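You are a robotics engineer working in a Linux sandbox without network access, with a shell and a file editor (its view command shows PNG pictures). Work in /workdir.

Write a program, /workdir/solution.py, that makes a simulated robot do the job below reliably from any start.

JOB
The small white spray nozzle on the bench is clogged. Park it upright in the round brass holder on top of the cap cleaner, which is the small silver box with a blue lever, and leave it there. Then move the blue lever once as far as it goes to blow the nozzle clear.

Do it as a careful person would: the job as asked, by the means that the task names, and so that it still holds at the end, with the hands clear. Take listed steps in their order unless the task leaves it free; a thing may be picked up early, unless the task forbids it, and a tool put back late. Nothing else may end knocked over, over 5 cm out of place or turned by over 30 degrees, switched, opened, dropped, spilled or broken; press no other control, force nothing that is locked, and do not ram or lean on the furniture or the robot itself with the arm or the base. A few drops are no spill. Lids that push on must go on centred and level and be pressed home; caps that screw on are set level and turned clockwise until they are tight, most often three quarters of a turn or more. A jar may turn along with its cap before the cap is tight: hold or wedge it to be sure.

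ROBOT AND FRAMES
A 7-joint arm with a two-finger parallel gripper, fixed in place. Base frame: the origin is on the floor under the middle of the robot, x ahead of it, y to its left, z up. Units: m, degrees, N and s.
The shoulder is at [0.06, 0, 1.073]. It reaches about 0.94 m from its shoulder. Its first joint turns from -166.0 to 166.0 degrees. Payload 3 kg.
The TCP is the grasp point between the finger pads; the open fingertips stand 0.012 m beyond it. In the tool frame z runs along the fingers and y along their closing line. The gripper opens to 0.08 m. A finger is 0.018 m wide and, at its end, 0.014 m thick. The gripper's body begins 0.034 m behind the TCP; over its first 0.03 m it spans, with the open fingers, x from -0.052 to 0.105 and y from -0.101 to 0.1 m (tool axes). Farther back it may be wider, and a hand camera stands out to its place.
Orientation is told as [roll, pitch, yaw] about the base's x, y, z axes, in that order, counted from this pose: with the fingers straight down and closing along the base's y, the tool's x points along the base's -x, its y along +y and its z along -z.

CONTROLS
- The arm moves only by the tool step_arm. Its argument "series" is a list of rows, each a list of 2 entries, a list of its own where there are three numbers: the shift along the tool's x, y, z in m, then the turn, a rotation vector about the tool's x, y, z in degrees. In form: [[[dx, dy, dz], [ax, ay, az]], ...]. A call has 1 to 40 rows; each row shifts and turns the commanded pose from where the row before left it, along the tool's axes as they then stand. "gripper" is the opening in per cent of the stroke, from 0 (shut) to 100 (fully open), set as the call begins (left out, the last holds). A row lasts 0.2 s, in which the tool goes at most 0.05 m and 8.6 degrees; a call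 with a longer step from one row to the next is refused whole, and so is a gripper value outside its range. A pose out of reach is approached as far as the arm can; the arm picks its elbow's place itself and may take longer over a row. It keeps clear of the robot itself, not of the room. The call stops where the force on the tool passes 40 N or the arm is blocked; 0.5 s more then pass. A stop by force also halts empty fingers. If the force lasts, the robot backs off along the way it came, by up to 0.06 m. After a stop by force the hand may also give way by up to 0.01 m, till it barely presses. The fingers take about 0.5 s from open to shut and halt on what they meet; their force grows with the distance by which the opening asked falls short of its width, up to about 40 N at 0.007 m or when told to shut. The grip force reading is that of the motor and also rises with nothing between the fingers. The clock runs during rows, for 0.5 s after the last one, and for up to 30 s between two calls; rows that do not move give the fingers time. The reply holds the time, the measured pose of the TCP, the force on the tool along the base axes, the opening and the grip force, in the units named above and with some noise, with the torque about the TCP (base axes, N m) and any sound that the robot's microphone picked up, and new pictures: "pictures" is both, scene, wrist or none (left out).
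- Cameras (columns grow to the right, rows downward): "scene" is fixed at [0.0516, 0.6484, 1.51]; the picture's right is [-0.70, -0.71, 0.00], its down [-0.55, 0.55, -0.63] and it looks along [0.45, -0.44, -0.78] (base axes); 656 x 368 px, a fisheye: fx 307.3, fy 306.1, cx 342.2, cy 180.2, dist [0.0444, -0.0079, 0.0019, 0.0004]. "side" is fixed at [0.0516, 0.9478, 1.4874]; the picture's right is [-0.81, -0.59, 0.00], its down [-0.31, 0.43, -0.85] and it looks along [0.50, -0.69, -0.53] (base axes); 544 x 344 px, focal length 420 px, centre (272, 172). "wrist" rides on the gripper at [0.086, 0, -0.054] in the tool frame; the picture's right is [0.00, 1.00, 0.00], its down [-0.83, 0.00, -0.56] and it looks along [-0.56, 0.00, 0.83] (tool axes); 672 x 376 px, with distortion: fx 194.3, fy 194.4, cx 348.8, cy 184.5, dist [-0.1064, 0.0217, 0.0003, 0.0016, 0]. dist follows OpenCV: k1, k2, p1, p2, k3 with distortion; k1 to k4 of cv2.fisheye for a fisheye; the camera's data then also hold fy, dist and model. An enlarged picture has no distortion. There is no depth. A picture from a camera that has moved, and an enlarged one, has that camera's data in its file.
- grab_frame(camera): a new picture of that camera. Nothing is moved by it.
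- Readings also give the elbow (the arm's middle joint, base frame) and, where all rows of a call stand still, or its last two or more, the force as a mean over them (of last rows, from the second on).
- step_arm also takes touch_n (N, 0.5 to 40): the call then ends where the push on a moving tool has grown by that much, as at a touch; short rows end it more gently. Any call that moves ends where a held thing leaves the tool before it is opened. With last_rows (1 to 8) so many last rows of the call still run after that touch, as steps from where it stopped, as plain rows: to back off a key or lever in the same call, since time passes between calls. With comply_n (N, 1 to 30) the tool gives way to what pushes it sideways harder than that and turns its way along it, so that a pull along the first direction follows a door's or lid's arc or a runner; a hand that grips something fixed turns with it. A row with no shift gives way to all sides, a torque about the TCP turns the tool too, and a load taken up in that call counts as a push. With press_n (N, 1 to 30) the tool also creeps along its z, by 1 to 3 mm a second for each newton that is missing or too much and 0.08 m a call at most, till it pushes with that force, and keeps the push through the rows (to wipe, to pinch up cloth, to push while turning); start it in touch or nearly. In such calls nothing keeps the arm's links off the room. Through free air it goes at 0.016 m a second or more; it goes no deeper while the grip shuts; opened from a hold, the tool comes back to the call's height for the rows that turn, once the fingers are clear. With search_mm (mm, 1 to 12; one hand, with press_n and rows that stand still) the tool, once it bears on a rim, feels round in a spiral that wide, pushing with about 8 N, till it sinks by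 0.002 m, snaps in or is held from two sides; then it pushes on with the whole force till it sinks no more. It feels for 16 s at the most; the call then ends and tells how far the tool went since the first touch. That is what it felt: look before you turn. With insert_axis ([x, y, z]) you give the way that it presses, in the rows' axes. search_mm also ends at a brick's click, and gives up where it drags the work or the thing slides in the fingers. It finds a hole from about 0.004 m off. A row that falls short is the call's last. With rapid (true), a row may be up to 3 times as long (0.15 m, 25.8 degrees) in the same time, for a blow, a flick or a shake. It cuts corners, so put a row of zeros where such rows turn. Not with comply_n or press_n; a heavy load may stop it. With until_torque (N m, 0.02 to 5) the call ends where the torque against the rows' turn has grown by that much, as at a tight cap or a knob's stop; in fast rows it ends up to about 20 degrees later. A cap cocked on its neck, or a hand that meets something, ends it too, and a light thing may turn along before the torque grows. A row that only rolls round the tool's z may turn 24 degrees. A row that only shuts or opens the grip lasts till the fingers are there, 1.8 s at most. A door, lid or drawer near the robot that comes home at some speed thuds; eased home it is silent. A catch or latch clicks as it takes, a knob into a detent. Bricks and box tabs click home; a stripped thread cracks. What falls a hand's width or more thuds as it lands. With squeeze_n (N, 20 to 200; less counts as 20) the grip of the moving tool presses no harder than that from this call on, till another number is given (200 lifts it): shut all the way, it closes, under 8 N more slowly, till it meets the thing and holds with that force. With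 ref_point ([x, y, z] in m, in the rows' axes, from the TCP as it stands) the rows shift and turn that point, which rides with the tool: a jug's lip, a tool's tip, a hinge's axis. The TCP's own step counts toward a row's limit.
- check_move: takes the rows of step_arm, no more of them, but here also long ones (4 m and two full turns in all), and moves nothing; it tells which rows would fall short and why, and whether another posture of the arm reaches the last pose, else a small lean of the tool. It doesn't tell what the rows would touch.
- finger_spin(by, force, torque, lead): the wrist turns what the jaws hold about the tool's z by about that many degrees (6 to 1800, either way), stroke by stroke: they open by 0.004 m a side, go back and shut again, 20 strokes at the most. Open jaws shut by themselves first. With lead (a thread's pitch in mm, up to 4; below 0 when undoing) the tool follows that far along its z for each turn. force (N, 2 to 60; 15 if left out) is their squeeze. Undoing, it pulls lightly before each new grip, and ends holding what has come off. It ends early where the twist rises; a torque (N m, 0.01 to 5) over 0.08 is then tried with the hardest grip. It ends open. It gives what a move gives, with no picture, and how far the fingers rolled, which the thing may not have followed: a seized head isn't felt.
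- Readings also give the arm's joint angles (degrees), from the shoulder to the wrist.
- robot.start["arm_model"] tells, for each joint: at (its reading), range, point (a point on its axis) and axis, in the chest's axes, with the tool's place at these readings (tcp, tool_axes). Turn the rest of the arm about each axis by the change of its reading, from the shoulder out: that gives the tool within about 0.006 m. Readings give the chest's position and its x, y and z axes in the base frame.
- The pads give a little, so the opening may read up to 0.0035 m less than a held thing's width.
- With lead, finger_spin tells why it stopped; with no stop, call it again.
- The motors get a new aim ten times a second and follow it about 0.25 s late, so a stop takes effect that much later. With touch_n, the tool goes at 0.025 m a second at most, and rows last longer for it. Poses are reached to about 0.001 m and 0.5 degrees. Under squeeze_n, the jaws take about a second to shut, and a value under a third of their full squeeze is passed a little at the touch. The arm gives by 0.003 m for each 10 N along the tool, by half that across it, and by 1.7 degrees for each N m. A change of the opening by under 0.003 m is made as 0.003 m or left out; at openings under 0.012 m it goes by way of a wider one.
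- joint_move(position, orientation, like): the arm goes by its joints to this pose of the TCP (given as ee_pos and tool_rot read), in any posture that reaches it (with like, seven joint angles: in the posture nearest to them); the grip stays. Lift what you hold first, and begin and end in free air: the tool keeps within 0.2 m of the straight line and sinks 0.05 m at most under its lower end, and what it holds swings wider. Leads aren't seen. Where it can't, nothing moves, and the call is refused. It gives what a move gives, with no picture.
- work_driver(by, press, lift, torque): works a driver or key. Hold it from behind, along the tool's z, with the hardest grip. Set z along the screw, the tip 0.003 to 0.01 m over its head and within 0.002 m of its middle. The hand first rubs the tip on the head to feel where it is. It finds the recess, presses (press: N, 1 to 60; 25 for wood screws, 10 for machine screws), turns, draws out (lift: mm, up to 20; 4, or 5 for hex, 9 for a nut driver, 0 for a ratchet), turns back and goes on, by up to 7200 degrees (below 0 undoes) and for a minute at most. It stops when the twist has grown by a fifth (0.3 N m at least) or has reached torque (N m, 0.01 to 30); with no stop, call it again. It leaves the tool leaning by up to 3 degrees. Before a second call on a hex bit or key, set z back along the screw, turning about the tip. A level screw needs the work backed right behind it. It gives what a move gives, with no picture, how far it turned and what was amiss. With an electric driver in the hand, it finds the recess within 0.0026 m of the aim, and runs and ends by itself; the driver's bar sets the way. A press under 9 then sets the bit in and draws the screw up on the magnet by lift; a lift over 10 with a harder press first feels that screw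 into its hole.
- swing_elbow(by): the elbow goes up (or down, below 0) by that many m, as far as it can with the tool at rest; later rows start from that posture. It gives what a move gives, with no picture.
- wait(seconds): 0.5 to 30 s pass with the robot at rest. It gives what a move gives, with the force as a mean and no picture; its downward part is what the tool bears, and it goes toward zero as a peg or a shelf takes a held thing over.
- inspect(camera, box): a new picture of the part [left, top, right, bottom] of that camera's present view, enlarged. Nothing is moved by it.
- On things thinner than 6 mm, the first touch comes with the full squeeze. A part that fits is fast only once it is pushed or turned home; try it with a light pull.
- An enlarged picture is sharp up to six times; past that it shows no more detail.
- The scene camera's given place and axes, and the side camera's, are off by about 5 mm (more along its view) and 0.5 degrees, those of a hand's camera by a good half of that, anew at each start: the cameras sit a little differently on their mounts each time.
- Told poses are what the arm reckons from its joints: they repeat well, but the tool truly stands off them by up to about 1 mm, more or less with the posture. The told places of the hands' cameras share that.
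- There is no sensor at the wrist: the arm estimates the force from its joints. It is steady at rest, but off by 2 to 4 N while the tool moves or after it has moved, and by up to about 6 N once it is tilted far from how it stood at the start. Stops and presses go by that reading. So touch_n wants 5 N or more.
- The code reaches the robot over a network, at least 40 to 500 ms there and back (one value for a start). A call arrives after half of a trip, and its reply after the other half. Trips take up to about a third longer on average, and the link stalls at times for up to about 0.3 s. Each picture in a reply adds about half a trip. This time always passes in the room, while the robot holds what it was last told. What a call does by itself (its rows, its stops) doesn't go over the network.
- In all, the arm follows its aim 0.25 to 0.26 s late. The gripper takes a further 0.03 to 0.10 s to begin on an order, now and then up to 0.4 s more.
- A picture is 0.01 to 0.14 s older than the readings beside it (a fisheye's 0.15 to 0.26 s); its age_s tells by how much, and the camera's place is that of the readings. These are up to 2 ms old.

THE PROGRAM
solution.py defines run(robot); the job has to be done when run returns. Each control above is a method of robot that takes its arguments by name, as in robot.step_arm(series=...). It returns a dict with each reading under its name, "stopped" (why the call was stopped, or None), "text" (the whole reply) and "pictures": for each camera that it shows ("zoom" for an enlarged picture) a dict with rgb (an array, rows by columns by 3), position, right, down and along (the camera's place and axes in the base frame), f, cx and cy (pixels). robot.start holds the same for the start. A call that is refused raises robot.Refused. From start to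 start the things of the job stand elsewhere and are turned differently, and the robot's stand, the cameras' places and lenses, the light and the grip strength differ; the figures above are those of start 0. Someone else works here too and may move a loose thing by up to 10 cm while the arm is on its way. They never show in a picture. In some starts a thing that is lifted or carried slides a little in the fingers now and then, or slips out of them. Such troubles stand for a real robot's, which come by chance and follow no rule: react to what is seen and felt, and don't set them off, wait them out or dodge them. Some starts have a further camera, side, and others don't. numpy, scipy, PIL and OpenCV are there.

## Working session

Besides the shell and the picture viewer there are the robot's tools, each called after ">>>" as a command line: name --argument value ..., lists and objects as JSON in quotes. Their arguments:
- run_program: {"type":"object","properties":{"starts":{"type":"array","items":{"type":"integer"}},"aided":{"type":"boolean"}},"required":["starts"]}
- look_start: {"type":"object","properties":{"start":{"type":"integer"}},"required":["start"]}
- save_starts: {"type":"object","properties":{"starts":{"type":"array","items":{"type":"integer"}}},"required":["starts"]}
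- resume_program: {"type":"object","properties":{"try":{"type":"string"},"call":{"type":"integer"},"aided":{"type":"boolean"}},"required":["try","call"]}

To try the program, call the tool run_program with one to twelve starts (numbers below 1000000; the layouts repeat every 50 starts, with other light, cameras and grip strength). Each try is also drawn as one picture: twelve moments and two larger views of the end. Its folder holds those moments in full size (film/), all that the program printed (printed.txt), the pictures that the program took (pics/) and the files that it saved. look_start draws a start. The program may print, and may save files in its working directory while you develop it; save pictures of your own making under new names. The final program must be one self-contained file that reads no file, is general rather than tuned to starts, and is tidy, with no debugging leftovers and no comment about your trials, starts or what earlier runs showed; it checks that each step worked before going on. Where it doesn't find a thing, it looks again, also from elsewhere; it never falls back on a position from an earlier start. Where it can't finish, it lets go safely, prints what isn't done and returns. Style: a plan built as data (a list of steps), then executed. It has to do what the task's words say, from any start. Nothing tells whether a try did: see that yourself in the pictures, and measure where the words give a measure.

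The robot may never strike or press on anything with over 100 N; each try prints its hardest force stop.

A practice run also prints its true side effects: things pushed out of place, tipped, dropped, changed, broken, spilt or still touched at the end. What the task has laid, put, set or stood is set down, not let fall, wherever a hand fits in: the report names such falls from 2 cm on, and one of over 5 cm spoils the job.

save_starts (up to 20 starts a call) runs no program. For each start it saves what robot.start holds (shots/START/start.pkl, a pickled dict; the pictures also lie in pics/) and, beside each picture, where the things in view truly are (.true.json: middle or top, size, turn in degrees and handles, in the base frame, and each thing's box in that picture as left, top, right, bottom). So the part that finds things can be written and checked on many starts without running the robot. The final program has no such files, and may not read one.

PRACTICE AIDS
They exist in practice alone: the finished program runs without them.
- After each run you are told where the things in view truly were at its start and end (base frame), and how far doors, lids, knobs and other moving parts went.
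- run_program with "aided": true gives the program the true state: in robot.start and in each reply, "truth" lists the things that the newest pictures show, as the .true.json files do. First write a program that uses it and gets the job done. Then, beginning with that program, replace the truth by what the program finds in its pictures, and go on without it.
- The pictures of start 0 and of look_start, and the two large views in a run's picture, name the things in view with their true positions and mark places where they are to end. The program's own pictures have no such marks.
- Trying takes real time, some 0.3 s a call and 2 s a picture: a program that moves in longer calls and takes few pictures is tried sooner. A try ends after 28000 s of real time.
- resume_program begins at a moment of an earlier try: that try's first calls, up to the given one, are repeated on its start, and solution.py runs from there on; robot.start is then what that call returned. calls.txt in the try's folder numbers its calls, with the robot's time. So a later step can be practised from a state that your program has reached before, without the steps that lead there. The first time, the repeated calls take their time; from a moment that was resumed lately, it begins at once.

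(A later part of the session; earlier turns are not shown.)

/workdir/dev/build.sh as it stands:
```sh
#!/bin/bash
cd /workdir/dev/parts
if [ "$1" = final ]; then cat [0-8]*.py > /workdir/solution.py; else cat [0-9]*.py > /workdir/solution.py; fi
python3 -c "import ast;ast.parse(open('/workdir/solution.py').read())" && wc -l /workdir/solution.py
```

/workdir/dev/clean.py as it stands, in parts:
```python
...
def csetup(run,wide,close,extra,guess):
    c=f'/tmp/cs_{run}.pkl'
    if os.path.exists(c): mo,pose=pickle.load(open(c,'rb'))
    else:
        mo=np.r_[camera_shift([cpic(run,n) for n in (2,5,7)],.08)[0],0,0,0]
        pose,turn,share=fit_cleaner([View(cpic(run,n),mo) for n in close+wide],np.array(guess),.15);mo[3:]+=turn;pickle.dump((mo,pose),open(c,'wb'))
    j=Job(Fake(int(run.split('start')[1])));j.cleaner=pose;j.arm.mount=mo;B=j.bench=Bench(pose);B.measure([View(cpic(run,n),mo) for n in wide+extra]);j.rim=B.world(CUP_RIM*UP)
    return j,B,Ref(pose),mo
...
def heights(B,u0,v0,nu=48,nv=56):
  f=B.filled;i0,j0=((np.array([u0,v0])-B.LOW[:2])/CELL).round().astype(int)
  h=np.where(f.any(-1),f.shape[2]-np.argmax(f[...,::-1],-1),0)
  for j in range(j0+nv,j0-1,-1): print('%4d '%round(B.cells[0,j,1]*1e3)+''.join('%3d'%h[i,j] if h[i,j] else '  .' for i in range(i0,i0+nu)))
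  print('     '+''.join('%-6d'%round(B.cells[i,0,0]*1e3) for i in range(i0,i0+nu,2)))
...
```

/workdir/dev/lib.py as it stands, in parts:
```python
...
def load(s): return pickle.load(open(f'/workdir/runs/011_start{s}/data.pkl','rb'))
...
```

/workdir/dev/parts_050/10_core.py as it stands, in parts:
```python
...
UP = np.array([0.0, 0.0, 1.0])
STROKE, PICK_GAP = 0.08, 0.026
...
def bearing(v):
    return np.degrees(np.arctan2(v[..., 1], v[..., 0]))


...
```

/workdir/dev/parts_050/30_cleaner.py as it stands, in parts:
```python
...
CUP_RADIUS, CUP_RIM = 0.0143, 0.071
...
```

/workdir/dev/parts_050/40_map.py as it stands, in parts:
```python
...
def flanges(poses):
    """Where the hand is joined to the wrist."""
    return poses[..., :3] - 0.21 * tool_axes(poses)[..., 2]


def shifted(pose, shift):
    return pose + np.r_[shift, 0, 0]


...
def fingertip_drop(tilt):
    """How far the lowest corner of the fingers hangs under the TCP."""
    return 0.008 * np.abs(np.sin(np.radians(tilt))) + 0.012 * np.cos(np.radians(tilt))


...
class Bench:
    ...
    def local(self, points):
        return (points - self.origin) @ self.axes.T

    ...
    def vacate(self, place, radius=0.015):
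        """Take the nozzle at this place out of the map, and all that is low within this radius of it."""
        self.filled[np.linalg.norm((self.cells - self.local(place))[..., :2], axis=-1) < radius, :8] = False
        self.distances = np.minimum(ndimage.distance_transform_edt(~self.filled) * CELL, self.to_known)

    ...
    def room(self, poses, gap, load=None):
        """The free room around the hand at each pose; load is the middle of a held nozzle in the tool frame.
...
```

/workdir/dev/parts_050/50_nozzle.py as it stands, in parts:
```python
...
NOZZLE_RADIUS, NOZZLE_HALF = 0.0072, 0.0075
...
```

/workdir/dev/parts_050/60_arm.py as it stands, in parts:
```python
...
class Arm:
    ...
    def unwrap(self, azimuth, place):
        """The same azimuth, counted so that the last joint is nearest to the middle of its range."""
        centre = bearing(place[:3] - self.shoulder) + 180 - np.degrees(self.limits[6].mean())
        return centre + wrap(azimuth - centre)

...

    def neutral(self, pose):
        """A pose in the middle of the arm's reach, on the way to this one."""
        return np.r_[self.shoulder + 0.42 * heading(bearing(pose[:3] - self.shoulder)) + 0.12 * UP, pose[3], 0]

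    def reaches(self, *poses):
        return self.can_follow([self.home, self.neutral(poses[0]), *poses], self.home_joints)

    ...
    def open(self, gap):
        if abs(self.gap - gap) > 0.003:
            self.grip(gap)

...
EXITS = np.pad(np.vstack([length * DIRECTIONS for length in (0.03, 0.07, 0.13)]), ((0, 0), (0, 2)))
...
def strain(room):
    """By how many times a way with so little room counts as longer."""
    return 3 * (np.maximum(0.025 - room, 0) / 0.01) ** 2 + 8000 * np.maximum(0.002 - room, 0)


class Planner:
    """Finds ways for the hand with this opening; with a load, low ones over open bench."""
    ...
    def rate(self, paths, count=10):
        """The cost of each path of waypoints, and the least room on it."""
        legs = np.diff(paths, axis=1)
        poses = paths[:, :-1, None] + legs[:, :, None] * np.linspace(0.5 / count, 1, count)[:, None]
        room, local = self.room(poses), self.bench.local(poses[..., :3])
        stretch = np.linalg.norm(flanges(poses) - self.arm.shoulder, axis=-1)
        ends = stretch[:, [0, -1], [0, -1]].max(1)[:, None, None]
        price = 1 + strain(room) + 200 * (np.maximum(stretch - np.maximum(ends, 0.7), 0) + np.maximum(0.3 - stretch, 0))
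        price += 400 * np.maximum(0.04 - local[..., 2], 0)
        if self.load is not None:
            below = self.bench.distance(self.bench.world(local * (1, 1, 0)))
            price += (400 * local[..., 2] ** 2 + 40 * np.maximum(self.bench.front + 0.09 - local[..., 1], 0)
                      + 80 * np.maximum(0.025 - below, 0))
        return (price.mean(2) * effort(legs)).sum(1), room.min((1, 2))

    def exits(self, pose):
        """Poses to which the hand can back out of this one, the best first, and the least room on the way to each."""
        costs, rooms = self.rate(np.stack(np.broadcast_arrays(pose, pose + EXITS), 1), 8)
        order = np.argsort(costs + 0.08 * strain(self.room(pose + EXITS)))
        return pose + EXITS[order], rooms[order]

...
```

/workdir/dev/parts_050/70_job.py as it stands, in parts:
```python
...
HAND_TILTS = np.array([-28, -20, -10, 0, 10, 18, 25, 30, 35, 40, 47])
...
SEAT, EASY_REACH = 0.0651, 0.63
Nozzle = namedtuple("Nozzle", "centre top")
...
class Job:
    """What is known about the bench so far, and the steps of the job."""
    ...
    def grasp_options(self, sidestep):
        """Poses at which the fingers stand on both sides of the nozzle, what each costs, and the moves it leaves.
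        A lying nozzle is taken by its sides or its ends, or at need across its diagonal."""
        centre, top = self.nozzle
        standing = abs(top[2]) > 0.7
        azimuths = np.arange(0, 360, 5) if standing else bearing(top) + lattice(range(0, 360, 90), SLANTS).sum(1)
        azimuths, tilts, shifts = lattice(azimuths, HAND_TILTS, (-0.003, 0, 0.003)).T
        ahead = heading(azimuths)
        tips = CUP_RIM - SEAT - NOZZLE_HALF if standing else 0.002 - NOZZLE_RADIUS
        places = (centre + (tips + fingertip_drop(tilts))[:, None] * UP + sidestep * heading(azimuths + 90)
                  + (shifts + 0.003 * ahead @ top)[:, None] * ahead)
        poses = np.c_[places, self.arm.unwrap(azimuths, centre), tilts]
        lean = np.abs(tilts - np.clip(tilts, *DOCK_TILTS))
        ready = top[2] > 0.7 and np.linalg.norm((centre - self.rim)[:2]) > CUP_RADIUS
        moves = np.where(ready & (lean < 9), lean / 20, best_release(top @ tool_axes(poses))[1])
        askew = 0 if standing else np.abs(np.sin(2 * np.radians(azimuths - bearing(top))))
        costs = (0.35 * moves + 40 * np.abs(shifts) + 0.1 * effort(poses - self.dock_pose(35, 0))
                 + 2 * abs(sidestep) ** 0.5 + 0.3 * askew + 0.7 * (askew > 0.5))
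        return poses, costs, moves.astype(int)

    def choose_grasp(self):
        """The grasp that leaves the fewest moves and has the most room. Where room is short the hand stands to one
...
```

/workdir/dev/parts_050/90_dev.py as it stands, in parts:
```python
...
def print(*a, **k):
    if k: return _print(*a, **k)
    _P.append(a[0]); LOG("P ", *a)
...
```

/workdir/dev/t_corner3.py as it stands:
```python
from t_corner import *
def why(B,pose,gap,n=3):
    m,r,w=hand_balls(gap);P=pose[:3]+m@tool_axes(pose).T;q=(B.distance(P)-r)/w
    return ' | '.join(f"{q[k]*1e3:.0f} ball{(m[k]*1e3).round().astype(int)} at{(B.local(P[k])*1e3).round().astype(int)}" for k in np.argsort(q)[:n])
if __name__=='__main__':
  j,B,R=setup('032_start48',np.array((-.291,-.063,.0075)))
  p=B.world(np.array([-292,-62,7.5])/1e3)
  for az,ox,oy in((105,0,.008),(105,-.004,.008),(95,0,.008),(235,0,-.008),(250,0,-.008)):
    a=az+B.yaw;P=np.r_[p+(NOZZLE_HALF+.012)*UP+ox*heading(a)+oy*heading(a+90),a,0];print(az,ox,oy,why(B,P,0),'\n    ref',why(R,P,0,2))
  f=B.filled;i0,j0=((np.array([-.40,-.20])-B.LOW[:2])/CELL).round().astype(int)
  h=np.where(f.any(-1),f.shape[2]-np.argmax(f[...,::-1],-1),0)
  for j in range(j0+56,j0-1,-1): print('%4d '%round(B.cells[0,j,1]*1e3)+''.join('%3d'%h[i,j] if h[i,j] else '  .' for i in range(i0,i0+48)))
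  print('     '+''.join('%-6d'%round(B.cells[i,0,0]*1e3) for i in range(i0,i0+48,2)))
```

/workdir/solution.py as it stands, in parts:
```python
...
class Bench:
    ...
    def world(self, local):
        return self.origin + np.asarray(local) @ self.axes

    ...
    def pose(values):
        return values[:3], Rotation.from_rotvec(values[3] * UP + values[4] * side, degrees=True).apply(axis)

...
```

```bash
cd /workdir/dev; grep -n "class Fake" -A14 *.py | head -40; ls ../shots | tr '\n' ' ' | cut -c1-400; ls ../runs/051_start3028/pics | sed -n 60,110p | grep png | tr '\n' ' '; grep -n "def tool_axes" -A32 ../solution.py; sed -n 1105,1132p ../solution.py; sed -n 1184,1190p ../solution.py; sed -n 1529,1643p ../solution.py
```

```text
lib.py:44:class Fake:
lib.py-45-    def __init__(s,n): s.start=pickle.load(open(f'/workdir/shots/{n%50}/start.pkl','rb'))
lib.py-46-def job_of(name,n,ee,rot,q,gap=.026):
lib.py-47-    d=run_data(name);j=Job(Fake(n));j.cleaner=d['cleaner'];j.rim=d['rim'];j.bench=bench_of(d)
lib.py-48-    j.arm.note({'ee_pos':ee,'tool_rot':rot,'joint angles':q,'finger_gap':gap,'wrist_force':[0,0,0]},j.arm.unwrap(rot[2]+180,np.array(ee)));return j
0 1 10 1047 1097 11 1147 1197 12 13 14 147 149 15 16 17 18 19 197 199 2 20 21 22 23 24 247 249 25 26 27 28 29 297 299 3 30 31 32 33 34 347 349 35 36 37 38 39 397 399 4 40 41 42 43 44 447 449 45 46 47 48 49 497 5 547 597 6 647 697 7 747 797 8 847 897 9 947 97 997 
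074_wrist.png 078_wrist.png 082_zoom.png 087_zoom.png 091_zoom.png 096_wrist.png 099_wrist.png 102_wrist.png 107_zoom.png 111_zoom.png 116_wrist.png 119_wrist.png 123_wrist.png 126_wrist.png 129_wrist.png 133_wrist.png 138_zoom.png 141_zoom.png 145_zoom.png 148_zoom.png 152_zoom.png 155_zoom.png 159_zoom.png 162_zoom.png 166_zoom.png 169_zoom.png 361:def tool_axes(poses):
362-    ahead, tilt = heading(poses[..., 3]), np.radians(poses[..., 4:5])
363-    x, z = ahead * np.cos(tilt) + UP * np.sin(tilt), ahead * np.sin(tilt) - UP * np.cos(tilt)
364-    return np.stack([x, np.cross(z, x), z], -1)
365-
366-
367-def flanges(poses):
368-    """Where the hand is joined to the wrist."""
369-    return poses[..., :3] - 0.21 * tool_axes(poses)[..., 2]
370-
371-
372-def shifted(pose, shift):
373-    return pose + np.r_[shift, 0, 0]
374-
375-
376-def spread(waypoints, step, turn=8.0):
377-    """Poses along straight lines through the waypoints, at most step (m) and turn (degrees) apart."""
378-    poses = [waypoints[0]]
379-    for a, b in zip(waypoints, waypoints[1:]):
380-        count = max(np.linalg.norm((b - a)[:3]) / step, np.linalg.norm((b - a)[3:]) / turn)
381-        poses += list(np.linspace(a, b, int(np.ceil(count)) + 1)[1:])
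382-    return np.array(poses)
383-
384-
385-def effort(change):
386-    """About how far the parts of the hand move (m) in this change of pose."""
387-    return np.linalg.norm(change * (1, 1, 1, 0.0015, 0.002), axis=-1)
388-
389-
390-def fingertip_drop(tilt):
391-    """How far the lowest corner of the fingers hangs under the TCP."""
392-    return 0.008 * np.abs(np.sin(np.radians(tilt))) + 0.012 * np.cos(np.radians(tilt))
393-
    def planner(self):
        return Planner(self.arm, self.bench, self.arm.gap, None if self.load is None else self.load.centre)

    def over_cleaner(self, along, back, height, azimuth, tilt):
        """A pose in the cleaner's frame, drawn in where the wrist would be too far out."""
        place = placed(np.array([[along, back, height]]), self.cleaner)[0]
        radial = bearing(place - self.arm.shoulder)
        pose = np.r_[place, min(radial + wrap(self.cleaner[3] + 90 - radial) + azimuth - 90, radial + 355), tilt]
        wrist = (flanges(pose) - self.arm.shoulder) * (1, 1, 0)
        return shifted(pose, -wrist * max(1 - EASY_REACH / np.linalg.norm(wrist), 0))

    def swing_to(self, pose):
        """Go to a pose high over the bench, or as near as the arm can, round the robot rather than across it."""
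        if self.bench is not None and self.arm.pose[2] < self.bench.origin[2] + 0.3:
            self.clear_hand()
        radial = bearing(self.arm.pose[:3] - self.arm.shoulder)
        share = np.linspace(0, 1, 6)[1:]
        way = self.arm.pose + share[:, None] * (pose - self.arm.pose)
        radii = np.linalg.norm((np.array([self.arm.pose[:3], pose[:3]]) - self.arm.shoulder)[:, :2], axis=1)
        arc = heading(radial + share * (bearing(pose[:3] - self.arm.shoulder) - radial))
        way[:, :2] = (self.arm.shoulder + np.interp(share, (0, 1), radii)[:, None] * arc)[:, :2]
        with suppress(OutOfReach):
            self.arm.go(way)
        self.arm.untwist()

    # ------------------------------------------------------------ getting to know the bench

    def find_cleaner(self):
    def dock_pose(self, tilt, height):
        """The hand over the holder with its fingertips this high over the rim."""
        place = self.rim + (height + fingertip_drop(tilt)) * UP
        return np.r_[place, self.arm.unwrap(self.bench.yaw + DOCK_AZIMUTH, place), tilt]

    def seat(self):
        """The middle of a nozzle that stands in the holder."""
    def park(self):
        """Carry the nozzle to the holder and lower it in; where it meets the rim, try a little to each side."""
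        tilt = np.clip(self.arm.pose[4], *DOCK_TILTS)

        def seated():
            pose = self.dock_pose(tilt, 0)
            shift = self.seat() - pose[:3] - tool_axes(pose) @ self.load.centre
            return shifted(pose, np.maximum(shift, (-1, -1, 0)))

        self.planner().travel(shifted(seated(), HOVER * UP))
        for nudge in (np.zeros(3), *ring(np.zeros(3), UP, 0.0025, 4)):
            self.check_load()
            self.arm.settle(shifted(seated(), nudge + 0.009 * UP))
            if self.lower_and_release(shifted(seated(), nudge), 0.0035):
                return
        raise Trouble("the nozzle does not go into the holder")

    def check_parked(self):
        self.parked = self.in_holder() is not None
        if not self.parked:
            raise Trouble("the nozzle does not stand in the holder")

    # ------------------------------------------------------------ the lever

    def at_lever(self, angle):
        """The pose at which the shut fingertips bear on the back of the lever's grip at this angle."""
        local = PIVOT + 0.115 * lever_line(angle) + 0.013 * lever_line(angle - 90) + (0, 0.008, 0.011)
        place = self.bench.world(local)
        return np.r_[place, self.arm.unwrap(self.bench.yaw + 270, place), 0]

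    def work_lever(self):
        """Push the lever along its arc with the shut fingers till its stop is felt, then ease it back."""
        arm, end = self.arm, LEVER_REST + LEVER_TRAVEL
        arm.grip(0)
        self.planner().travel(shifted(self.at_lever(LEVER_REST - 10), 0.03 * UP))
        arm.settle(self.at_lever(LEVER_REST - 10))
        self.lever_moved = True
        arm.follow([self.at_lever(angle) for angle in np.arange(LEVER_REST - 8, end - 7, 2)], 0.005, touch_n=25)
        arm.follow([self.at_lever(angle) for angle in np.arange(end - 7, end + 9, 0.8)], 0.005, touch_n=12)
        angles = np.arange(LEVER_REST - 10, end + 10, 0.25)
        angle = angles[np.argmin([effort(self.at_lever(angle) - arm.pose) for angle in angles])]
        for _ in range(6):
            arm.follow([arm.pose + self.at_lever(angle + 1.1) - self.at_lever(angle)], 0.0005)
            if np.dot(arm.robot.wait(seconds=1)["wrist_force"], lever_line(angle - 90) @ self.bench.axes) > 11:
                self.stop_felt = abs(angle - end) < 6
                break
        arm.follow([self.at_lever(angle) for angle in np.arange(angle, LEVER_REST - 14, -2)], 0.005)
        arm.go([shifted(arm.pose, 0.04 * UP)], 0.02)

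    def clear_hand(self):
        try:
            self.planner().travel(self.over_cleaner(0, -0.17, 0.32, 270, 0))
        except OutOfReach:
            self.planner().climb(self.bench.origin[2] + 0.3)
        self.arm.untwist()

    # ------------------------------------------------------------ when a step has failed

    def let_go(self):
        """Leave the hand empty and open: set a held nozzle down, and note where one that fell may be."""
        arm = self.arm
        if self.load is not None:
            arm.grip(0, squeeze_n=SQUEEZE)
            if self.holds():
                return self.set_down()
            over_housing = between(self.bench.local(arm.pose[:3])[:2], HOUSING[0][:2], HOUSING[1][:2])
            self.release(np.r_[arm.pose[:2], self.bench.origin[2] + NOZZLE_HALF + over_housing * HOUSING[1][2]])


# ---------------------------------------------------------------- the plan

Step = namedtuple("Step", "aim action tries after_failure needless", defaults=[None])

PLAN = [
    Step("find the cap cleaner", Job.find_cleaner, 3, Job.find_cleaner),
    Step("map the bench", Job.map_bench, 3, Job.find_cleaner),
    Step("measure the holder", Job.measure_holder, 4, Job.map_bench),
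    Step("find the nozzle", Job.find_nozzle, 5, Job.find_nozzle),
    Step("stand the nozzle where it can be taken", Job.present_nozzle, 12, Job.find_nozzle, lambda job: job.parked),
    Step("pick up the nozzle", Job.pick_up, 12, Job.find_nozzle, lambda job: job.parked),
    Step("park the nozzle in the holder", Job.park, 12, Job.find_nozzle, lambda job: job.parked),
    Step("see that the nozzle stands in the holder", Job.check_parked, 5, Job.find_nozzle),
    Step("move the lever once to its stop", Job.work_lever, 4, Job.work_lever, lambda job: job.lever_moved),
    Step("see that the nozzle has stayed in the holder", Job.check_parked, 3, Job.find_nozzle),
    Step("take the hand clear", Job.clear_hand, 3, Job.clear_hand),
]


def attempt(robot, job, aim, action):
    try:
        action(job)
    except (Trouble, robot.Refused, ValueError, cv2.error) as trouble:
        print(f"Could not {aim}: {trouble}.")
        return False
    return True


def run(robot):
    job, index, tries_left = Job(robot), 0, [step.tries for step in PLAN]
    while index < len(PLAN) and min(tries_left) > 0:
        step = PLAN[index]
        if (step.needless and step.needless(job)) or attempt(robot, job, step.aim, step.action):
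            index += 1
            continue
        tries_left[index] -= 1
        index = [other.action for other in PLAN].index(step.after_failure)
        any(attempt(robot, job, "let go safely", Job.let_go) for _ in range(3))
    if index < len(PLAN):
        if job.bench is not None:
            attempt(robot, job, "take the hand clear", Job.clear_hand)
        print("Not done: " + "; ".join(step.aim for step in PLAN[index:]) + ".")
    elif job.stop_felt:
        print("The nozzle stands in the holder and the lever has been moved once to its stop.")
    else:
        print("The nozzle stands in the holder. Not done: the lever was moved once, but its stop was not felt.")
```

>>> save_starts --starts '[3028]'

```text
shots/3028: start.pkl, pics/000_scene.true.json, pics/000_wrist.true.json, pics/000_side.true.json
```

```bash
cd /workdir/dev; cat > t3028.py <<'EOF'
from clean import *
run='051_start3028'
c=f'/tmp/cs_{run}.pkl'
j,B,R,mo=csetup(run,[13,16,19,23,26,28,31,35,39],[17,20,29,32,40],[59,63,66,71,74,78],[.37,-.59,.88,180])
j2=Job(type('F',(),{'start':pickle.load(open('/workdir/shots/3028/start.pkl','rb'))})());j.arm=j2.arm;j.arm.mount=mo
print(j.cleaner,B.front,j.arm.shoulder)
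p=np.array([.34,-.798,B.origin[2]+NOZZLE_HALF]);print(B.local(p),np.linalg.norm((p-j.arm.shoulder)[:2]),bearing(p-j.arm.shoulder)-B.yaw)
B.vacate(p);heights(B,-.10,.10,40,44)
print('    ',*['%9d'%t for t in list(HAND_TILTS)])
pl=Planner(j.arm,B,PICK_GAP)
for az in range(0,360,15):
    row=[]
    for t in list(HAND_TILTS):
        q=np.r_[p+(CUP_RIM-SEAT-NOZZLE_HALF+fingertip_drop(t))*UP,j.arm.unwrap(az+B.yaw,p),t]
        row.append('%4.0f/%s%3.0f'%(1e3*pl.room(q[None])[0],'R' if j.arm.reaches(shifted(q,.03*UP),q) else '-',1e2*np.linalg.norm(flanges(q)-j.arm.shoulder)))
    print('%3d '%az,*row)
EOF
time python3 t3028.py
```

```text
[  0.3686  -0.5891   0.8802 179.643 ] -0.24000000000000002 [0.0601 0.0001 1.073 ]
[0.0273 0.2091 0.0075] 0.8457586062228395 -250.31681610665345
 320   .  .  .  .  .  .  .  .  .  .  .  .  .  .  .  .  .  .  .  .  .  .  .  .  .  .  .  .  .  .  .  .  .  .  .  .  .  .  .  .
 315   .  .  .  .  .  .  .  .  .  .  .  .  .  .  .  .  .  .  .  .  .  .  .  .  .  .  .  .  .  .  .  .  .  .  .  .  .  .  .  .
 310   .  .  .  .  .  .  .  .  .  .  .  .  .  .  .  .  .  .  .  .  .  .  .  .  .  .  .  .  .  .  .  .  .  .  .  .  .  .  .  .
 305   .  .  .  .  .  .  .  .  .  .  .  .  .  .  .  .  .  .  .  .  .  .  .  .  .  .  .  .  .  .  .  .  .  .  .  .  .  .  .  .
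 300   .  .  .  .  .  .  .  .  .  .  .  .  .  .  .  .  .  .  .  .  .  .  .  .  .  .  .  .  .  .  .  .  .  .  .  .  .  .  .  .
 295   .  .  .  .  .  .  .  .  .  .  .  .  .  .  .  .  .  .  .  .  .  .  .  .  .  .  .  .  .  .  .  .  .  .  .  .  .  .  .  .
 290   .  .  .  .  .  .  .  .  .  .  .  .  .  .  .  .  .  .  .  .  .  .  .  .  .  .  .  .  .  .  .  .  .  .  .  .  .  .  .  .
 285   .  .  .  .  .  .  .  .  .  .  .  .  .  .  .  .  .  .  .  .  .  .  .  .  .  .  .  .  .  .  .  .  .  .  .  .  .  .  .  .
 280   .  .  .  .  .  .  .  .  .  .  .  .  .  .  .  .  .  .  .  .  .  .  .  .  .  .  .  .  .  .  .  .  .  .  .  .  .  .  .  .
 275   .  .  .  .  .  .  .  .  .  .  .  .  .  .  .  .  .  .  .  .  .  .  .  .  .  .  .  .  .  .  .  .  .  .  .  .  .  .  .  .
 270   .  .  .  .  .  .  .  .  .  .  .  .  .  .  .  .  .  .  .  .  .  .  .  .  .  .  .  .  .  .  .  .  .  .  .  .  .  .  .  .
 265   .  .  .  .  .  .  .  .  .  .  .  .  .  .  .  .  .  .  .  .  .  .  .  .  .  .  .  .  .  .  .  .  .  .  .  .  .  .  .  .
 260   .  .  .  .  .  .  .  .  .  .  .  .  .  .  .  .  .  .  .  .  .  .  .  .  .  .  .  .  .  .  .  .  .  .  .  .  .  .  .  .
 255   .  .  .  .  .  .  .  .  .  .  .  .  .  .  .  .  .  .  .  .  .  .  .  .  .  .  .  .  .  .  .  .  .  .  .  .  .  .  .  .
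 250   .  .  .  .  .  .  .  .  .  .  .  .  .  .  .  .  .  .  .  .  .  .  .  .  .  .  .  .  .  .  .  .  .  .  .  .  .  .  .  .
 245   .  .  .  .  .  .  .  .  .  .  .  .  .  .  .  .  .  .  .  .  .  .  .  .  .  .  .  .  .  .  .  .  .  .  .  .  .  .  .  .
 240   .  .  .  .  .  .  .  .  .  .  .  .  .  .  .  .  .  .  .  .  .  .  .  .  .  .  .  .  .  .  .  .  .  .  .  .  .  .  .  .
 235   .  .  .  .  .  .  .  .  .  .  .  .  .  .  .  .  .  .  .  .  .  .  .  .  .  .  .  .  .  .  .  .  .  .  .  .  .  .  .  .
 230   .  .  .  .  .  .  .  .  .  .  .  .  .  .  .  .  .  .  .  .  .  .  .  .  .  .  .  .  .  .  .  .  .  .  .  .  .  .  .  .
 225   .  .  .  .  .  .  .  .  .  .  .  .  .  .  .  .  .  .  .  .  .  .  .  .  .  .  .  .  .  .  .  .  .  .  .  .  .  .  .  .
 220   .  .  .  .  .  .  .  .  .  .  .  .  .  .  .  .  .  .  .  .  .  .  .  .  .  .  .  .  .  .  .  .  .  .  .  .  .  .  .  .
 215   .  .  .  .  .  .  .  .  .  .  .  .  .  .  .  .  .  .  .  .  .  .  .  .  .  .  .  .  .  .  .  .  .  .  .  .  .  .  .  .
 210   .  .  .  .  .  .  .  .  .  .  .  .  .  .  .  .  .  .  .  .  .  .  .  .  .  .  .  .  .  .  .  .  .  .  .  .  .  .  .  .
 205   .  .  .  .  .  .  .  .  .  .  .  .  .  .  .  .  .  .  .  .  .  .  .  .  .  .  .  .  .  .  .  .  .  .  .  .  .  .  .  .
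 200   .  .  .  .  .  .  .  .  .  .  .  .  .  .  .  .  .  .  .  .  .  .  .  .  .  .  .  .  .  .  .  .  .  .  .  .  .  .  .  .
 195   .  .  .  .  .  .  .  .  .  .  .  .  .  .  .  .  .  .  .  .  .  .  .  .  .  .  .  .  .  .  .  .  .  .  .  .  .  .  .  .
 190   .  .  .  .  .  .  .  .  .  .  .  .  .  .  .  .  .  .  .  .  .  .  .  .  .  .  .  .  .  .  .  .  .  .  .  .  .  .  .  .
 185   .  .  .  .  .  .  .  .  .  .  .  .  .  .  .  .  .  .  .  .  .  .  .  .  .  .  .  .  .  .  .  .  .  .  .  .  .  .  .  .
 180   .  .  .  .  .  .  .  .  .  .  .  .  .  .  .  .  .  .  .  .  .  .  .  .  .  .  .  .  .  .  .  .  .  .  .  .  .  .  .  .
 175   .  .  .  .  .  .  .  .  .  .  .  .  .  .  .  .  .  .  .  .  .  .  .  .  .  .  .  .  .  .  .  .  .  .  .  .  .  .  .  .
 170   .  .  .  .  .  .  .  .  .  .  .  .  .  .  .  .  .  .  .  .  .  .  .  .  .  .  .  .  .  .  .  .  .  .  .  .  .  .  .  .
 165   .  .  .  .  .  .  .  .  .  .  .  .  .  .  .  .  .  .  .  .  .  .  .  .  .  .  .  .  .  .  .  .  .  .  .  .  .  .  .  .
 160   .  .  .  .  .  .  .  .  .  .  .  .  .  .  .  .  .  .  .  .  .  .  .  .  .  .  .  .  .  .  .  .  .  .  .  .  .  .  .  .
 155   .  .  .  .  .  .  .  .  .  .  .  .  .  .  .  .  .  .  .  .  .  .  .  .  .  .  .  .  .  .  .  .  .  .  .  .  .  .  .  .
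 150   .  .  .  .  .  .  .  .  .  .  .  .  .  .  .  .  .  .  .  .  .  .  .  .  .  .  .  .  .  .  .  .  .  .  .  .  .  .  .  .
 145   .  .  .  .  .  .  .  .  .  .  .  .  .  .  .  .  .  .  .  .  .  .  .  .  .  .  .  .  .  .  .  .  .  .  .  .  .  .  2  3
 140   .  .  .  .  .  .  .  .  .  .  .  .  .  .  .  .  .  .  .  .  .  .  .  .  .  .  .  .  .  .  .  .  .  .  .  .  2  3  3  4
 135   .  .  .  .  .  .  .  .  .  .  .  .  .  .  .  .  .  .  .  .  .  .  .  .  .  .  .  .  .  .  .  .  .  .  2  3  4  4  4  5
 130   .  .  .  .  .  .  .  .  .  .  .  .  .  .  .  .  .  .  .  .  .  .  .  .  .  .  .  .  .  .  .  .  2  3  3  4  4  5  3  3
 125   .  .  .  .  .  .  .  .  .  .  .  .  .  .  .  .  .  .  3  .  .  .  .  .  .  .  .  .  .  .  .  .  3  4  4  4  5  3  .  .
 120   .  .  .  .  .  .  .  .  .  .  .  .  .  .  .  .  .  3  4  3  .  .  .  .  .  .  .  .  .  .  .  4  4  5  5  3  .  .  .  .
 115   .  .  .  .  .  .  .  .  .  .  .  .  .  .  .  .  .  4  4  4  .  .  .  .  .  .  .  .  .  .  4  5  5  4  .  .  .  .  .  .
 110   .  .  .  .  .  .  .  .  .  .  .  .  .  .  .  .  .  .  .  .  .  .  .  .  .  .  .  .  .  .  .  .  .  .  .  .  .  .  .  .
 105   .  .  .  .  .  .  .  .  .  .  .  .  .  .  .  .  .  .  .  .  .  .  .  .  .  .  .  .  .  .  .  .  .  .  .  .  .  .  .  .
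 100   .  .  .  .  .  .  .  .  .  .  .  .  .  .  .  .  .  .  .  .  .  .  .  .  .  .  .  .  .  .  .  .  .  .  .  .  .  .  .  .
     -100  -90   -80   -70   -60   -50   -40   -30   -20   -10   0     10    20    30    40    50    60    70    80    90    
           -28       -20       -10         0        10        18        25        30        35        40        47
  0     7/- 82   16/- 82   20/- 83   30/- 85   24/- 86   17/- 87   16/- 88   18/- 89   22/- 89   22/- 90   17/- 91
 15    12/- 84   27/- 84   29/- 84   30/- 85   16/- 85    2/- 85   -6/- 86   -8/- 86   -5/- 86    1/- 87    5/- 87
 30    22/- 87   27/- 86   29/- 85   30/- 85    9/- 84   -9/- 84  -22/- 83  -28/- 83  -27/- 83  -20/- 83  -27/- 83
 45    17/- 89   21/- 88   26/- 86   30/- 85    4/- 83  -16/- 82  -29/- 81  -30/- 81  -23/R 80  -26/R 80  -35/R 79
 60    17/- 91   17/- 89   17/- 87   19/- 85    1/- 82  -19/- 81  -26/R 79  -21/R 78  -28/R 77  -31/R 77  -29/R 76
 75    18/- 93   25/- 91   21/- 88   18/- 85   -0/- 82  -20/R 79  -22/R 77  -29/R 76  -31/R 75  -27/R 74  -38/R 73
 90    13/- 94   42/- 91   36/- 88   30/- 85    0/- 81  -19/R 79  -20/R 76  -22/R 75  -33/R 73  -42/R 72  -43/- 70
105    18/- 94   50/- 92   51/- 88   30/- 85    3/- 81  -16/R 78  -21/- 76  -21/- 74  -35/- 73  -44/- 71  -39/- 69
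120    30/- 94   59/- 92   50/- 88   30/- 85    7/- 81   -9/R 78  -20/R 76  -21/R 74  -24/R 73  -34/R 71  -38/- 70
135    48/- 94   54/- 91   48/- 88   30/- 85   13/- 81    1/R 79  -10/R 77  -16/R 75  -19/R 74  -21/R 73  -22/- 71
150    43/- 92   41/- 90   38/- 87   30/- 85   21/- 82   12/- 80    6/- 78    2/- 77    0/- 76  -10/- 75  -35/- 74
165    31/- 91   33/- 89   33/- 87   30/- 85   29/- 83   27/- 81   21/- 80   12/- 79    5/- 78   -5/- 78  -31/- 77
180    17/- 88   16/- 87   24/- 86   30/- 85   30/- 83   28/- 83   15/- 82    2/- 82  -12/- 81  -25/- 81  -42/- 81
195    -7/- 86   -1/- 85   16/- 85   30/- 85   29/- 84   27/- 84   20/- 84    7/- 84   -5/- 84  -16/- 85  -28/- 85
210   -27/- 83  -13/- 84    9/- 84   30/- 85   29/- 85   28/- 86   25/- 87   20/- 87   14/- 88    9/- 88   -2/- 89
225   -31/- 81  -20/- 82    4/- 83   30/- 85   26/- 86   22/- 88   18/- 89   16/- 90   13/- 90   11/- 91    1/- 92
240   -23/R 79  -23/R 80    1/- 82   19/- 85   17/- 87   17/- 89   17/- 91   17/- 92    6/- 93  -10/- 94  -30/- 95
255   -26/R 77  -23/R 79   -0/- 82   18/- 85   21/- 88   24/- 90   27/- 92   10/- 93   -9/- 95  -27/- 96  -48/- 98
270   -22/R 75  -22/R 78    0/- 81   30/- 85   36/- 88   41/- 91   26/- 93    5/- 95  -14/- 96  -32/- 97  -48/- 99
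285   -18/R 75  -19/R 77    3/- 81   30/- 85   51/- 88   59/- 91   30/- 93   10/- 95   -9/- 97  -27/- 98  -48/-100
300   -21/R 75  -13/R 78    7/- 81   30/- 85   50/- 88   61/- 91   41/- 93   23/- 95    6/- 96  -10/- 98  -30/-100
315   -14/R 76   -2/R 78   13/- 81   30/- 85   44/- 88   53/- 91   57/- 93   44/- 94   30/- 96   17/- 97    1/- 99
330    -8/R 77   -4/R 79    5/- 82   20/- 85   37/- 87   40/- 90   42/- 92   43/- 93   44/- 94   40/- 95   32/- 97
345    -8/R 79   -5/- 81    5/- 83   20/- 85   33/- 87   33/- 88   32/- 90   31/- 91   29/- 92   28/- 93   19/- 94
real	0m18.378s
user	0m18.544s
sys	0m0.574s
```

```bash
cd /workdir/dev; grep -n "EXITS =" -B3 -A4 parts/60_arm.py; grep -n "import\|exec" t_corner3.py lib.py | head -20
python3 - <<'EOF'
def sub(f,a,b):
    s=open(f).read();assert s.count(a)==1,(f,a,s.count(a));open(f,'w').write(s.replace(a,b))
A='parts/60_arm.py';J='parts/70_job.py'
sub(A,'''    def neutral(self, pose):
''','''    def stretch(self, poses):
        """How far the wrist lies from the shoulder at these poses."""
        return np.linalg.norm(flanges(poses) - self.shoulder, axis=-1)

    def neutral(self, pose):
''')
sub(A,'''        stretch = np.linalg.norm(flanges(poses) - self.arm.shoulder, axis=-1)
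''','''        stretch = self.arm.stretch(poses)
''')
sub(A,'''        order = np.argsort(costs + 0.08 * strain(self.room(pose + EXITS)))
''','''        too_far = np.maximum(self.arm.stretch(pose + EXITS) - (FULL_STRETCH - 0.02), 0)
        order = np.argsort(costs + 0.08 * strain(self.room(pose + EXITS)) + 200 * too_far)
''')
sub(J,'''                 + 2 * abs(sidestep) ** 0.5 + 0.3 * askew + 0.7 * (askew > 0.5))
''','''                 + 2 * abs(sidestep) ** 0.5 + 0.3 * askew + 0.7 * (askew > 0.5)
                 + 99 * (self.arm.stretch(poses) > FULL_STRETCH))
''')
s=open(A).read()
i=s.index('EXITS =')
open(A,'w').write(s[:i]+'FULL_STRETCH = 0.8\n'+s[i:])
EOF
cp ../solution.py /tmp/keep_final.py; ./build.sh final
cat > t3028b.py <<'EOF'
import os
os.environ['OMP_NUM_THREADS']='1';os.environ['OPENBLAS_NUM_THREADS']='1'
from clean import *
from multiprocessing import Pool
cv2.setNumThreads(0)
run='051_start3028'
j,B,R,mo=csetup(run,[13,16,19,23,26,28,31,35,39],[17,20,29,32,40],[59,63,66,71,74,78],[.37,-.59,.88,180])
j2=Job(type('F',(),{'start':pickle.load(open('/workdir/shots/3028/start.pkl','rb'))})());j.arm=j2.arm;j.arm.mount=mo
f0=B.filled.copy()
def one(c):
    p=B.world(np.array([*c,NOZZLE_HALF]));B.filled=f0.copy();B.vacate(p);j.nozzle=Nozzle(p,UP);t=time.process_time()
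    g=j.choose_grasp()
    return c,round(np.linalg.norm((p-j.arm.shoulder)[:2]),3),None if g.pose is None else (round(g.room*1e3,1),round(g.pose[3]-B.yaw)%360,g.pose[4],g.gap,g.moves,round(j.arm.stretch(g.pose),3)),round(time.process_time()-t,1)
C=[(.0273,.2091)]+[(u,v) for u in(-.06,0,.05) for v in (.15,.18,.21)]
with Pool(os.cpu_count()) as P:
    for r in P.map(one,C,1): print(r)
EOF
time python3 t3028b.py; cp /tmp/keep_final.py ../solution.py
```

```text
194-
195-DIRECTIONS = np.vstack([UP, *(heading(np.arange(0, 360, 30)) * np.cos(slope) + UP * np.sin(slope)
196-                              for slope in np.radians((18, 42, 66)))])
197:EXITS = np.pad(np.vstack([length * DIRECTIONS for length in (0.03, 0.07, 0.13)]), ((0, 0), (0, 2)))
198-
199-Way = namedtuple("Way", "cost room path")
200-
201-
t_corner3.py:1:from t_corner import *
lib.py:1:import glob, pickle, json, sys, numpy as np, cv2, time
lib.py:3:for f in sorted(glob.glob('/workdir/dev/parts/[0-8]*.py')): exec(compile(open(f).read(),f,'exec'))
1650 /workdir/solution.py
((0.0273, 0.2091), np.float64(0.846), (np.float64(12.4), 320, np.float64(-10.0), 0.08, np.int64(1), np.float64(0.799)), 4.8)
((-0.06, 0.15), np.float64(0.826), (np.float64(9.5), 75, np.float64(10.0), 0.026, np.int64(1), np.float64(0.8)), 0.5)
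((-0.06, 0.18), np.float64(0.853), (np.float64(4.4), 55, np.float64(18.0), 0.08, np.int64(1), np.float64(0.799)), 0.6)
((-0.06, 0.21), np.float64(0.88), (np.float64(-10.9), 50, np.float64(47.0), 0.08, np.int64(0), np.float64(0.8)), 0.5)
((0, 0.15), np.float64(0.801), (np.float64(21.1), 60, np.float64(0.0), 0.026, np.int64(1), np.float64(0.8)), 0.4)
((0, 0.18), np.float64(0.828), (np.float64(8.1), 320, np.float64(-10.0), 0.026, np.int64(1), np.float64(0.797)), 2.2)
((0, 0.21), np.float64(0.856), (np.float64(10.7), 340, np.float64(-28.0), 0.026, np.int64(1), np.float64(0.795)), 2.1)
((0.05, 0.15), np.float64(0.782), (np.float64(11.7), 300, np.float64(0.0), 0.026, np.int64(1), np.float64(0.783)), 0.5)
((0.05, 0.18), np.float64(0.811), (np.float64(21.8), 185, np.float64(18.0), 0.026, np.int64(1), np.float64(0.799)), 0.4)
((0.05, 0.21), np.float64(0.839), (np.float64(16.7), 180, np.float64(18.0), 0.08, np.int64(1), np.float64(0.796)), 2.9)
real	0m23.575s
user	0m29.845s
sys	0m0.895s
```

```bash
cd /workdir/dev; ./build.sh
```

```text
1756 /workdir/solution.py
```

>>> run_program --starts '[3028]'

```text
start 3028: the program ran to its end; ended at 420 s after 214 calls; force stops 0; side effects: none; picture: runs/053_start3028/film.png
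truly, at the start (base frame, m): clogged nozzle middle [0.379, -0.708, 0.887], turned -47.0 degrees; cap cleaner spigot top [0.37, -0.59, 0.944], turned 90.0 degrees; cap cleaner air lever middle [0.314, -0.597, 0.977], turned to -0.0 degrees (shut 0.0, open 35.0); ink bottle cap middle [0.59, -0.43, 1.021], turned -180.0 degrees; ink bottle cap middle [0.67, -0.43, 1.021], turned 180.0 degrees; ink bottle middle [0.59, -0.43, 0.947], turned -180.0 degrees; ink bottle middle [0.67, -0.43, 0.947], turned 180.0 degrees
truly, at the end (base frame, m): clogged nozzle middle [0.37, -0.589, 0.951], turned -35.0 degrees; cap cleaner spigot top [0.37, -0.59, 0.944], turned 90.0 degrees; cap cleaner air lever middle [0.314, -0.597, 0.977], turned to -0.0 degrees (shut 0.0, open 35.0); ink bottle cap middle [0.59, -0.43, 1.021], turned -180.0 degrees; ink bottle middle [0.59, -0.43, 0.947], turned -180.0 degrees; ink bottle cap middle [0.67, -0.43, 1.021], turned 180.0 degrees; ink mixer cup middle [0.61, -0.63, 0.975], slid to -0.0 (shut 0.0, open 0.005); clogged caps dish middle [0.17, -0.531, 0.888], turned -180.0 degrees; ink bottle middle [0.67, -0.43, 0.947], turned 180.0 degrees; ink mixer switch middle [0.64, -0.541, 0.906], turned to -0.0 degrees (shut 0.0, open 50.0)
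truly, parts that move: cap cleaner air lever turns from 0 (shut) to 35 (open) degrees: -0 at the start, -0 to 35 on the way, -0 at the end; ink mixer cup slides from 0 (shut) to 5 (open) mm: -0 at the start, -0 to -0 on the way, -0 at the end; ink mixer switch turns from 0 (shut) to 50 (open) degrees: -0 at the start, -0 to -0 on the way, -0 at the end; compressor switch turns from 0 (shut) to 50 (open) degrees: -0 at the start, -0 to -0 on the way, -0 at the end; compressor drain valve turns from 0 (shut) to 90 (open) degrees: 0 at the start, 0 to 0 on the way, 0 at the end; black tint pump slides from 0 (shut) to 13 (open) mm: -0 at the start, -0 to -0 on the way, -0 at the end
420.4 2 s been moved once to its stop.
```

```bash
cd /workdir; grep -v "pic \|match1\|fit1" runs/053_start3028/log.txt | grep -n "choose_grasp\|P  \|! \|chk\|> take\|set_down\|way\|examine\|short\|heard\|lower_and\|check_load\|check_place" | cut -c1-220 | head -90
```

```text
32:[  63.5] =  way (([-23.9, -24.8, 134.6], 46, 35), 'room', [87.6, 46.1], [46.1], 'z', [241, 241, 241, 188, 134, 134, 134]) cpu 0.5
36:[  66.0] > examine
37:[  66.0] =  way (([-29.6, 81.3, 187.4], 60, 35), 'room', [46.3, 46.8], [23.0], 'z', [133, 133, 165, 175, 187, 187, 187]) cpu 0.5
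39:[  69.5] =  way (([-83.6, 42.5, 157.5], 225, -15), 'room', [47.5, 53.5], [36.8], 'z', [187, 187, 187, 204, 157, 157, 157]) cpu 0.6
43:[  77.2] =  examine ([-8.3, 118.9, 11.0], ([-10.0, 118.7, 7.4], [0.0, 0.0, 1.0])) cpu 3.6
45:[  77.2] > choose_grasp
46:[  77.2] =  choose_grasp (([-11.3, 115.9, 19.0], 65, -10), 1, 'gap', 26.0, 'room', 8.5, 0.98) cpu 0.4
48:[  77.2] =  way (([-40.9, 87.2, 243.8], 45, 35), 'room', [53.7, 77.6], [36.9], 'z', [157, 157, 157, 208, 238, 243, 243]) cpu 0.5
51:[  89.2] =  way (([89.4, 119.4, 226.3], 0, 0), 'room', [77.6, 38.9], [36.4], 'z', [244, 247, 247, 255, 246, 246, 226]) cpu 0.7
53:[  93.5] =  way (([-117.2, 9.8, 193.1], 225, -15), 'room', [38.9, 62.6], [34.6], 'z', [226, 226, 226, 209, 193, 193, 193]) cpu 0.6
55:[  99.3] =  way (([-10.2, 145.6, 246.3], 90, 18), 'room', [62.4, 43.8], [37.0], 'z', [193, 193, 193, 224, 246, 246, 246]) cpu 0.7
57:[ 107.6] =  way (([76.5, 69.6, 226.3], 330, 0), 'room', [43.8, 35.5], [35.5], 'z', [245, 265, 265, 241, 227, 227, 226]) cpu 0.8
59:[ 113.5] =  way (([-79.8, 47.8, 226.3], 225, 0), 'room', [35.5, 67.5], [35.1], 'z', [226, 226, 226, 226, 226, 226, 226]) cpu 0.7
62:[ 118.9] > choose_grasp
63:[ 118.9] =  choose_grasp (([-11.3, 115.9, 19.0], 65, -10), 1, 'gap', 26.0, 'room', 8.5, 0.98) cpu 0.5
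64:[ 118.9] > take
66:[ 133.3] =  way (([-11.3, 115.9, 31.0], 65, -10), 'room', [66.8, 11.0], [11.0], 'z', [226, 218, 230, 209, 148, 76, 31]) cpu 0.7
69:[ 145.4] > check_place
70:[ 145.4] =  check_place ([0.5, -0.6, -0.2], '') cpu 0.1
75:[ 153.3] > check_load
76:[ 153.3] =  check_load ([4.9, 0.2, 11.2], '') cpu 0.1
77:[ 153.3] > set_down
78:[ 153.3] =  way (([-10.0, -150.0, 31.4], 40, -10), 'room', [10.9, 30.9], [11.6], 'z', [31, 35, 107, 175, 90, 62, 31]) cpu 0.7
81:[ 164.4] !  set_down the nozzle slipped out of the fingers
82:[ 164.4] !  present_nozzle the nozzle slipped out of the fingers
83:[ 164.4] P  Could not stand the nozzle where it can be taken: the nozzle slipped out of the fingers.
88:[ 168.7] > examine
89:[ 168.7] =  way (([-30.3, -159.4, 73.9], 30, 35), 'room', [27.6, 52.2], [26.5], 'z', [81, 81, 81, 77, 73, 73, 73]) cpu 0.4
91:[ 171.6] =  way (([22.8, -155.1, 82.1], 315, -15), 'room', [52.3, 51.4], [30.7], 'z', [74, 74, 74, 64, 70, 70, 82]) cpu 0.4
95:[ 176.0] > examine
96:[ 176.0] =  way (([-12.9, -138.1, 73.9], 345, 35), 'room', [51.9, 35.8], [20.6], 'z', [81, 81, 81, 110, 68, 68, 73]) cpu 0.4
98:[ 181.5] =  way (([48.4, -160.4, 82.1], 330, -15), 'room', [35.5, 47.8], [22.2], 'z', [73, 78, 78, 91, 79, 79, 82]) cpu 0.5
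102:[ 185.4] =  way (([24.8, -128.8, 81.2], 105, -15), 'room', [47.1, 23.6], [23.6], 'z', [82, 82, 106, 154, 175, 81, 81]) cpu 0.5
105:[ 193.8] =  examine ([27.4, -148.6, 7.5], ([31.2, -152.0, 6.5], [-0.7, -0.71, 0.01])) cpu 3.7
106:[ 193.8] =  examine ([5.7, -138.2, 7.5], ([31.2, -152.0, 6.5], [-0.7, -0.71, 0.01])) cpu 6.4
108:[ 193.8] > choose_grasp
109:[ 193.8] =  choose_grasp (([33.3, -149.8, 15.4], 46, -20), 1, 'gap', 26.0, 'room', 18.1, 0.6) cpu 0.1
110:[ 193.8] > take
111:[ 193.8] =  way (([33.3, -149.8, 27.4], 46, -20), 'room', [23.6, 19.3], [19.3], 'z', [80, 79, 88, 94, 77, 41, 27]) cpu 0.6
113:[ 198.3] > check_place
114:[ 198.3] =  check_place ([0.0, 0.1, 0.3], '') cpu 0.1
119:[ 206.2] > check_load
120:[ 206.2] =  check_load ([-0.8, 0.0, 9.3], '') cpu 0.1
121:[ 206.2] > set_down
122:[ 206.2] =  way (([30.0, -150.0, 28.3], 40, 47), 'room', [18.5, 52.3], [16.8], 'z', [27, 27, 40, 40, 28, 28, 28]) cpu 0.5
124:[ 210.7] !  set_down the nozzle slipped out of the fingers
125:[ 210.7] !  present_nozzle the nozzle slipped out of the fingers
126:[ 210.7] P  Could not stand the nozzle where it can be taken: the nozzle slipped out of the fingers.
131:[ 215.2] > examine
132:[ 215.2] =  way (([1.0, -180.2, 73.9], 45, 35), 'room', [52.7, 79.8], [52.7], 'z', [28, 28, 40, 62, 73, 73, 73]) cpu 0.4
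134:[ 217.5] =  way (([51.2, -162.4, 82.1], 330, -15), 'room', [79.8, 50.9], [26.3], 'z', [74, 74, 74, 78, 71, 82, 82]) cpu 0.4
138:[ 221.9] =  way (([40.7, -133.0, 85.3], 120, 0), 'room', [50.6, 32.2], [22.7], 'z', [82, 76, 76, 91, 94, 94, 85]) cpu 0.6
141:[ 230.3] =  way (([54.9, -157.1, 81.6], 300, -15), 'room', [31.8, 75.8], [23.0], 'z', [84, 94, 94, 87, 84, 84, 81]) cpu 0.6
144:[ 237.7] =  examine ([30.3, -150.5, 7.5], ([42.7, -136.4, 6.9], [-0.79, -0.61, -0.0])) cpu 4.4
146:[ 237.7] > choose_grasp
147:[ 237.7] =  choose_grasp (([45.1, -134.5, 16.1], 38, 30), 2, 'gap', 26.0, 'room', 24.7, 0.72) cpu 0.1
148:[ 237.7] > take
149:[ 237.7] =  way (([45.1, -134.5, 28.1], 38, 30), 'room', [75.1, 26.5], [26.5], 'z', [82, 82, 81, 110, 53, 28, 28]) cpu 0.5
151:[ 243.7] > check_place
152:[ 243.7] =  check_place ([-0.3, -0.6, 0.0], '') cpu 0.1
159:[ 254.2] > check_load
160:[ 254.2] =  check_load ([-7.2, 0.4, 6.8], '') cpu 0.1
161:[ 254.2] > set_down
162:[ 254.2] =  way (([50.0, -170.0, 28.1], 20, 30), 'room', [25.9, 42.9], [26.4], 'z', [28, 48, 44, 48, 43, 42, 28]) cpu 0.6
164:[ 258.3] > lower_and_release
168:[ 265.6] =  lower_and_release True cpu 0.0
170:[ 265.6] > examine
171:[ 265.6] =  way (([7.2, -182.3, 73.1], 15, 35), 'room', [43.5, 69.8], [43.5], 'z', [32, 32, 32, 52, 73, 73, 73]) cpu 0.4
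173:[ 268.1] =  way (([70.7, -177.2, 81.4], 345, -15), 'room', [69.7, 54.4], [31.2], 'z', [72, 72, 72, 76, 81, 81, 81]) cpu 0.4
177:[ 271.6] =  way (([35.1, -150.6, 81.3], 120, -15), 'room', [54.1, 33.4], [27.0], 'z', [81, 88, 100, 140, 87, 90, 81]) cpu 0.5
180:[ 279.6] =  way (([59.5, -192.1, 81.3], 300, -15), 'room', [33.5, 107.1], [23.8], 'z', [81, 84, 84, 96, 86, 91, 81]) cpu 0.6
183:[ 286.7] =  examine ([47.4, -171.1, 6.7], ([47.3, -171.3, 6.6], [-0.94, -0.34, -0.03])) cpu 4.5
184:[ 286.7] > choose_grasp
185:[ 286.7] =  choose_grasp (([50.1, -170.3, 15.5], 200, 47), 1, 'gap', 26.0, 'room', 24.6, 0.5) cpu 0.1
186:[ 286.7] > take
187:[ 286.7] =  way (([50.1, -170.3, 27.5], 200, 47), 'room', [107.2, 26.9], [25.9], 'z', [81, 69, 74, 50, 41, 41, 27]) cpu 0.5
189:[ 293.0] > check_place
190:[ 293.0] =  check_place ([0.4, 0.2, 0.4], '') cpu 0.1
197:[ 303.8] > check_load
198:[ 303.8] =  check_load ([-3.8, -0.4, 7.0], '') cpu 0.1
199:[ 303.8] > set_down
200:[ 303.8] =  way (([50.0, -150.0, 26.4], 260, -28), 'room', [27.1, 60.4], [19.4], 'z', [27, 27, 40, 40, 50, 26, 26]) cpu 0.6
202:[ 309.4] > lower_and_release
206:[ 317.1] =  lower_and_release True cpu 0.0
208:[ 317.1] > examine
209:[ 317.1] =  way (([9.4, -143.8, 76.2], 0, 35), 'room', [67.0, 40.5], [40.5], 'z', [30, 57, 57, 64, 86, 86, 76]) cpu 0.5
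211:[ 322.8] =  way (([74.4, -149.6, 84.5], 345, -15), 'room', [40.6, 36.3], [26.3], 'z', [76, 71, 71, 85, 76, 76, 84]) cpu 0.5
215:[ 326.7] =  way (([54.1, -141.3, 85.5], 45, 0), 'room', [36.7, 43.1], [22.0], 'z', [85, 88, 88, 94, 105, 100, 85]) cpu 0.5
218:[ 332.6] =  way (([54.1, -141.3, 85.5], 45, 0), 'room', [42.3, 43.1], [42.3], 'z', [85, 85, 85, 85, 85, 85, 85]) cpu 0.5
221:[ 335.1] =  examine ([51.1, -143.5, 9.8], ([51.4, -144.1, 7.2], [-0.0, -0.0, 1.0])) cpu 4.6
```

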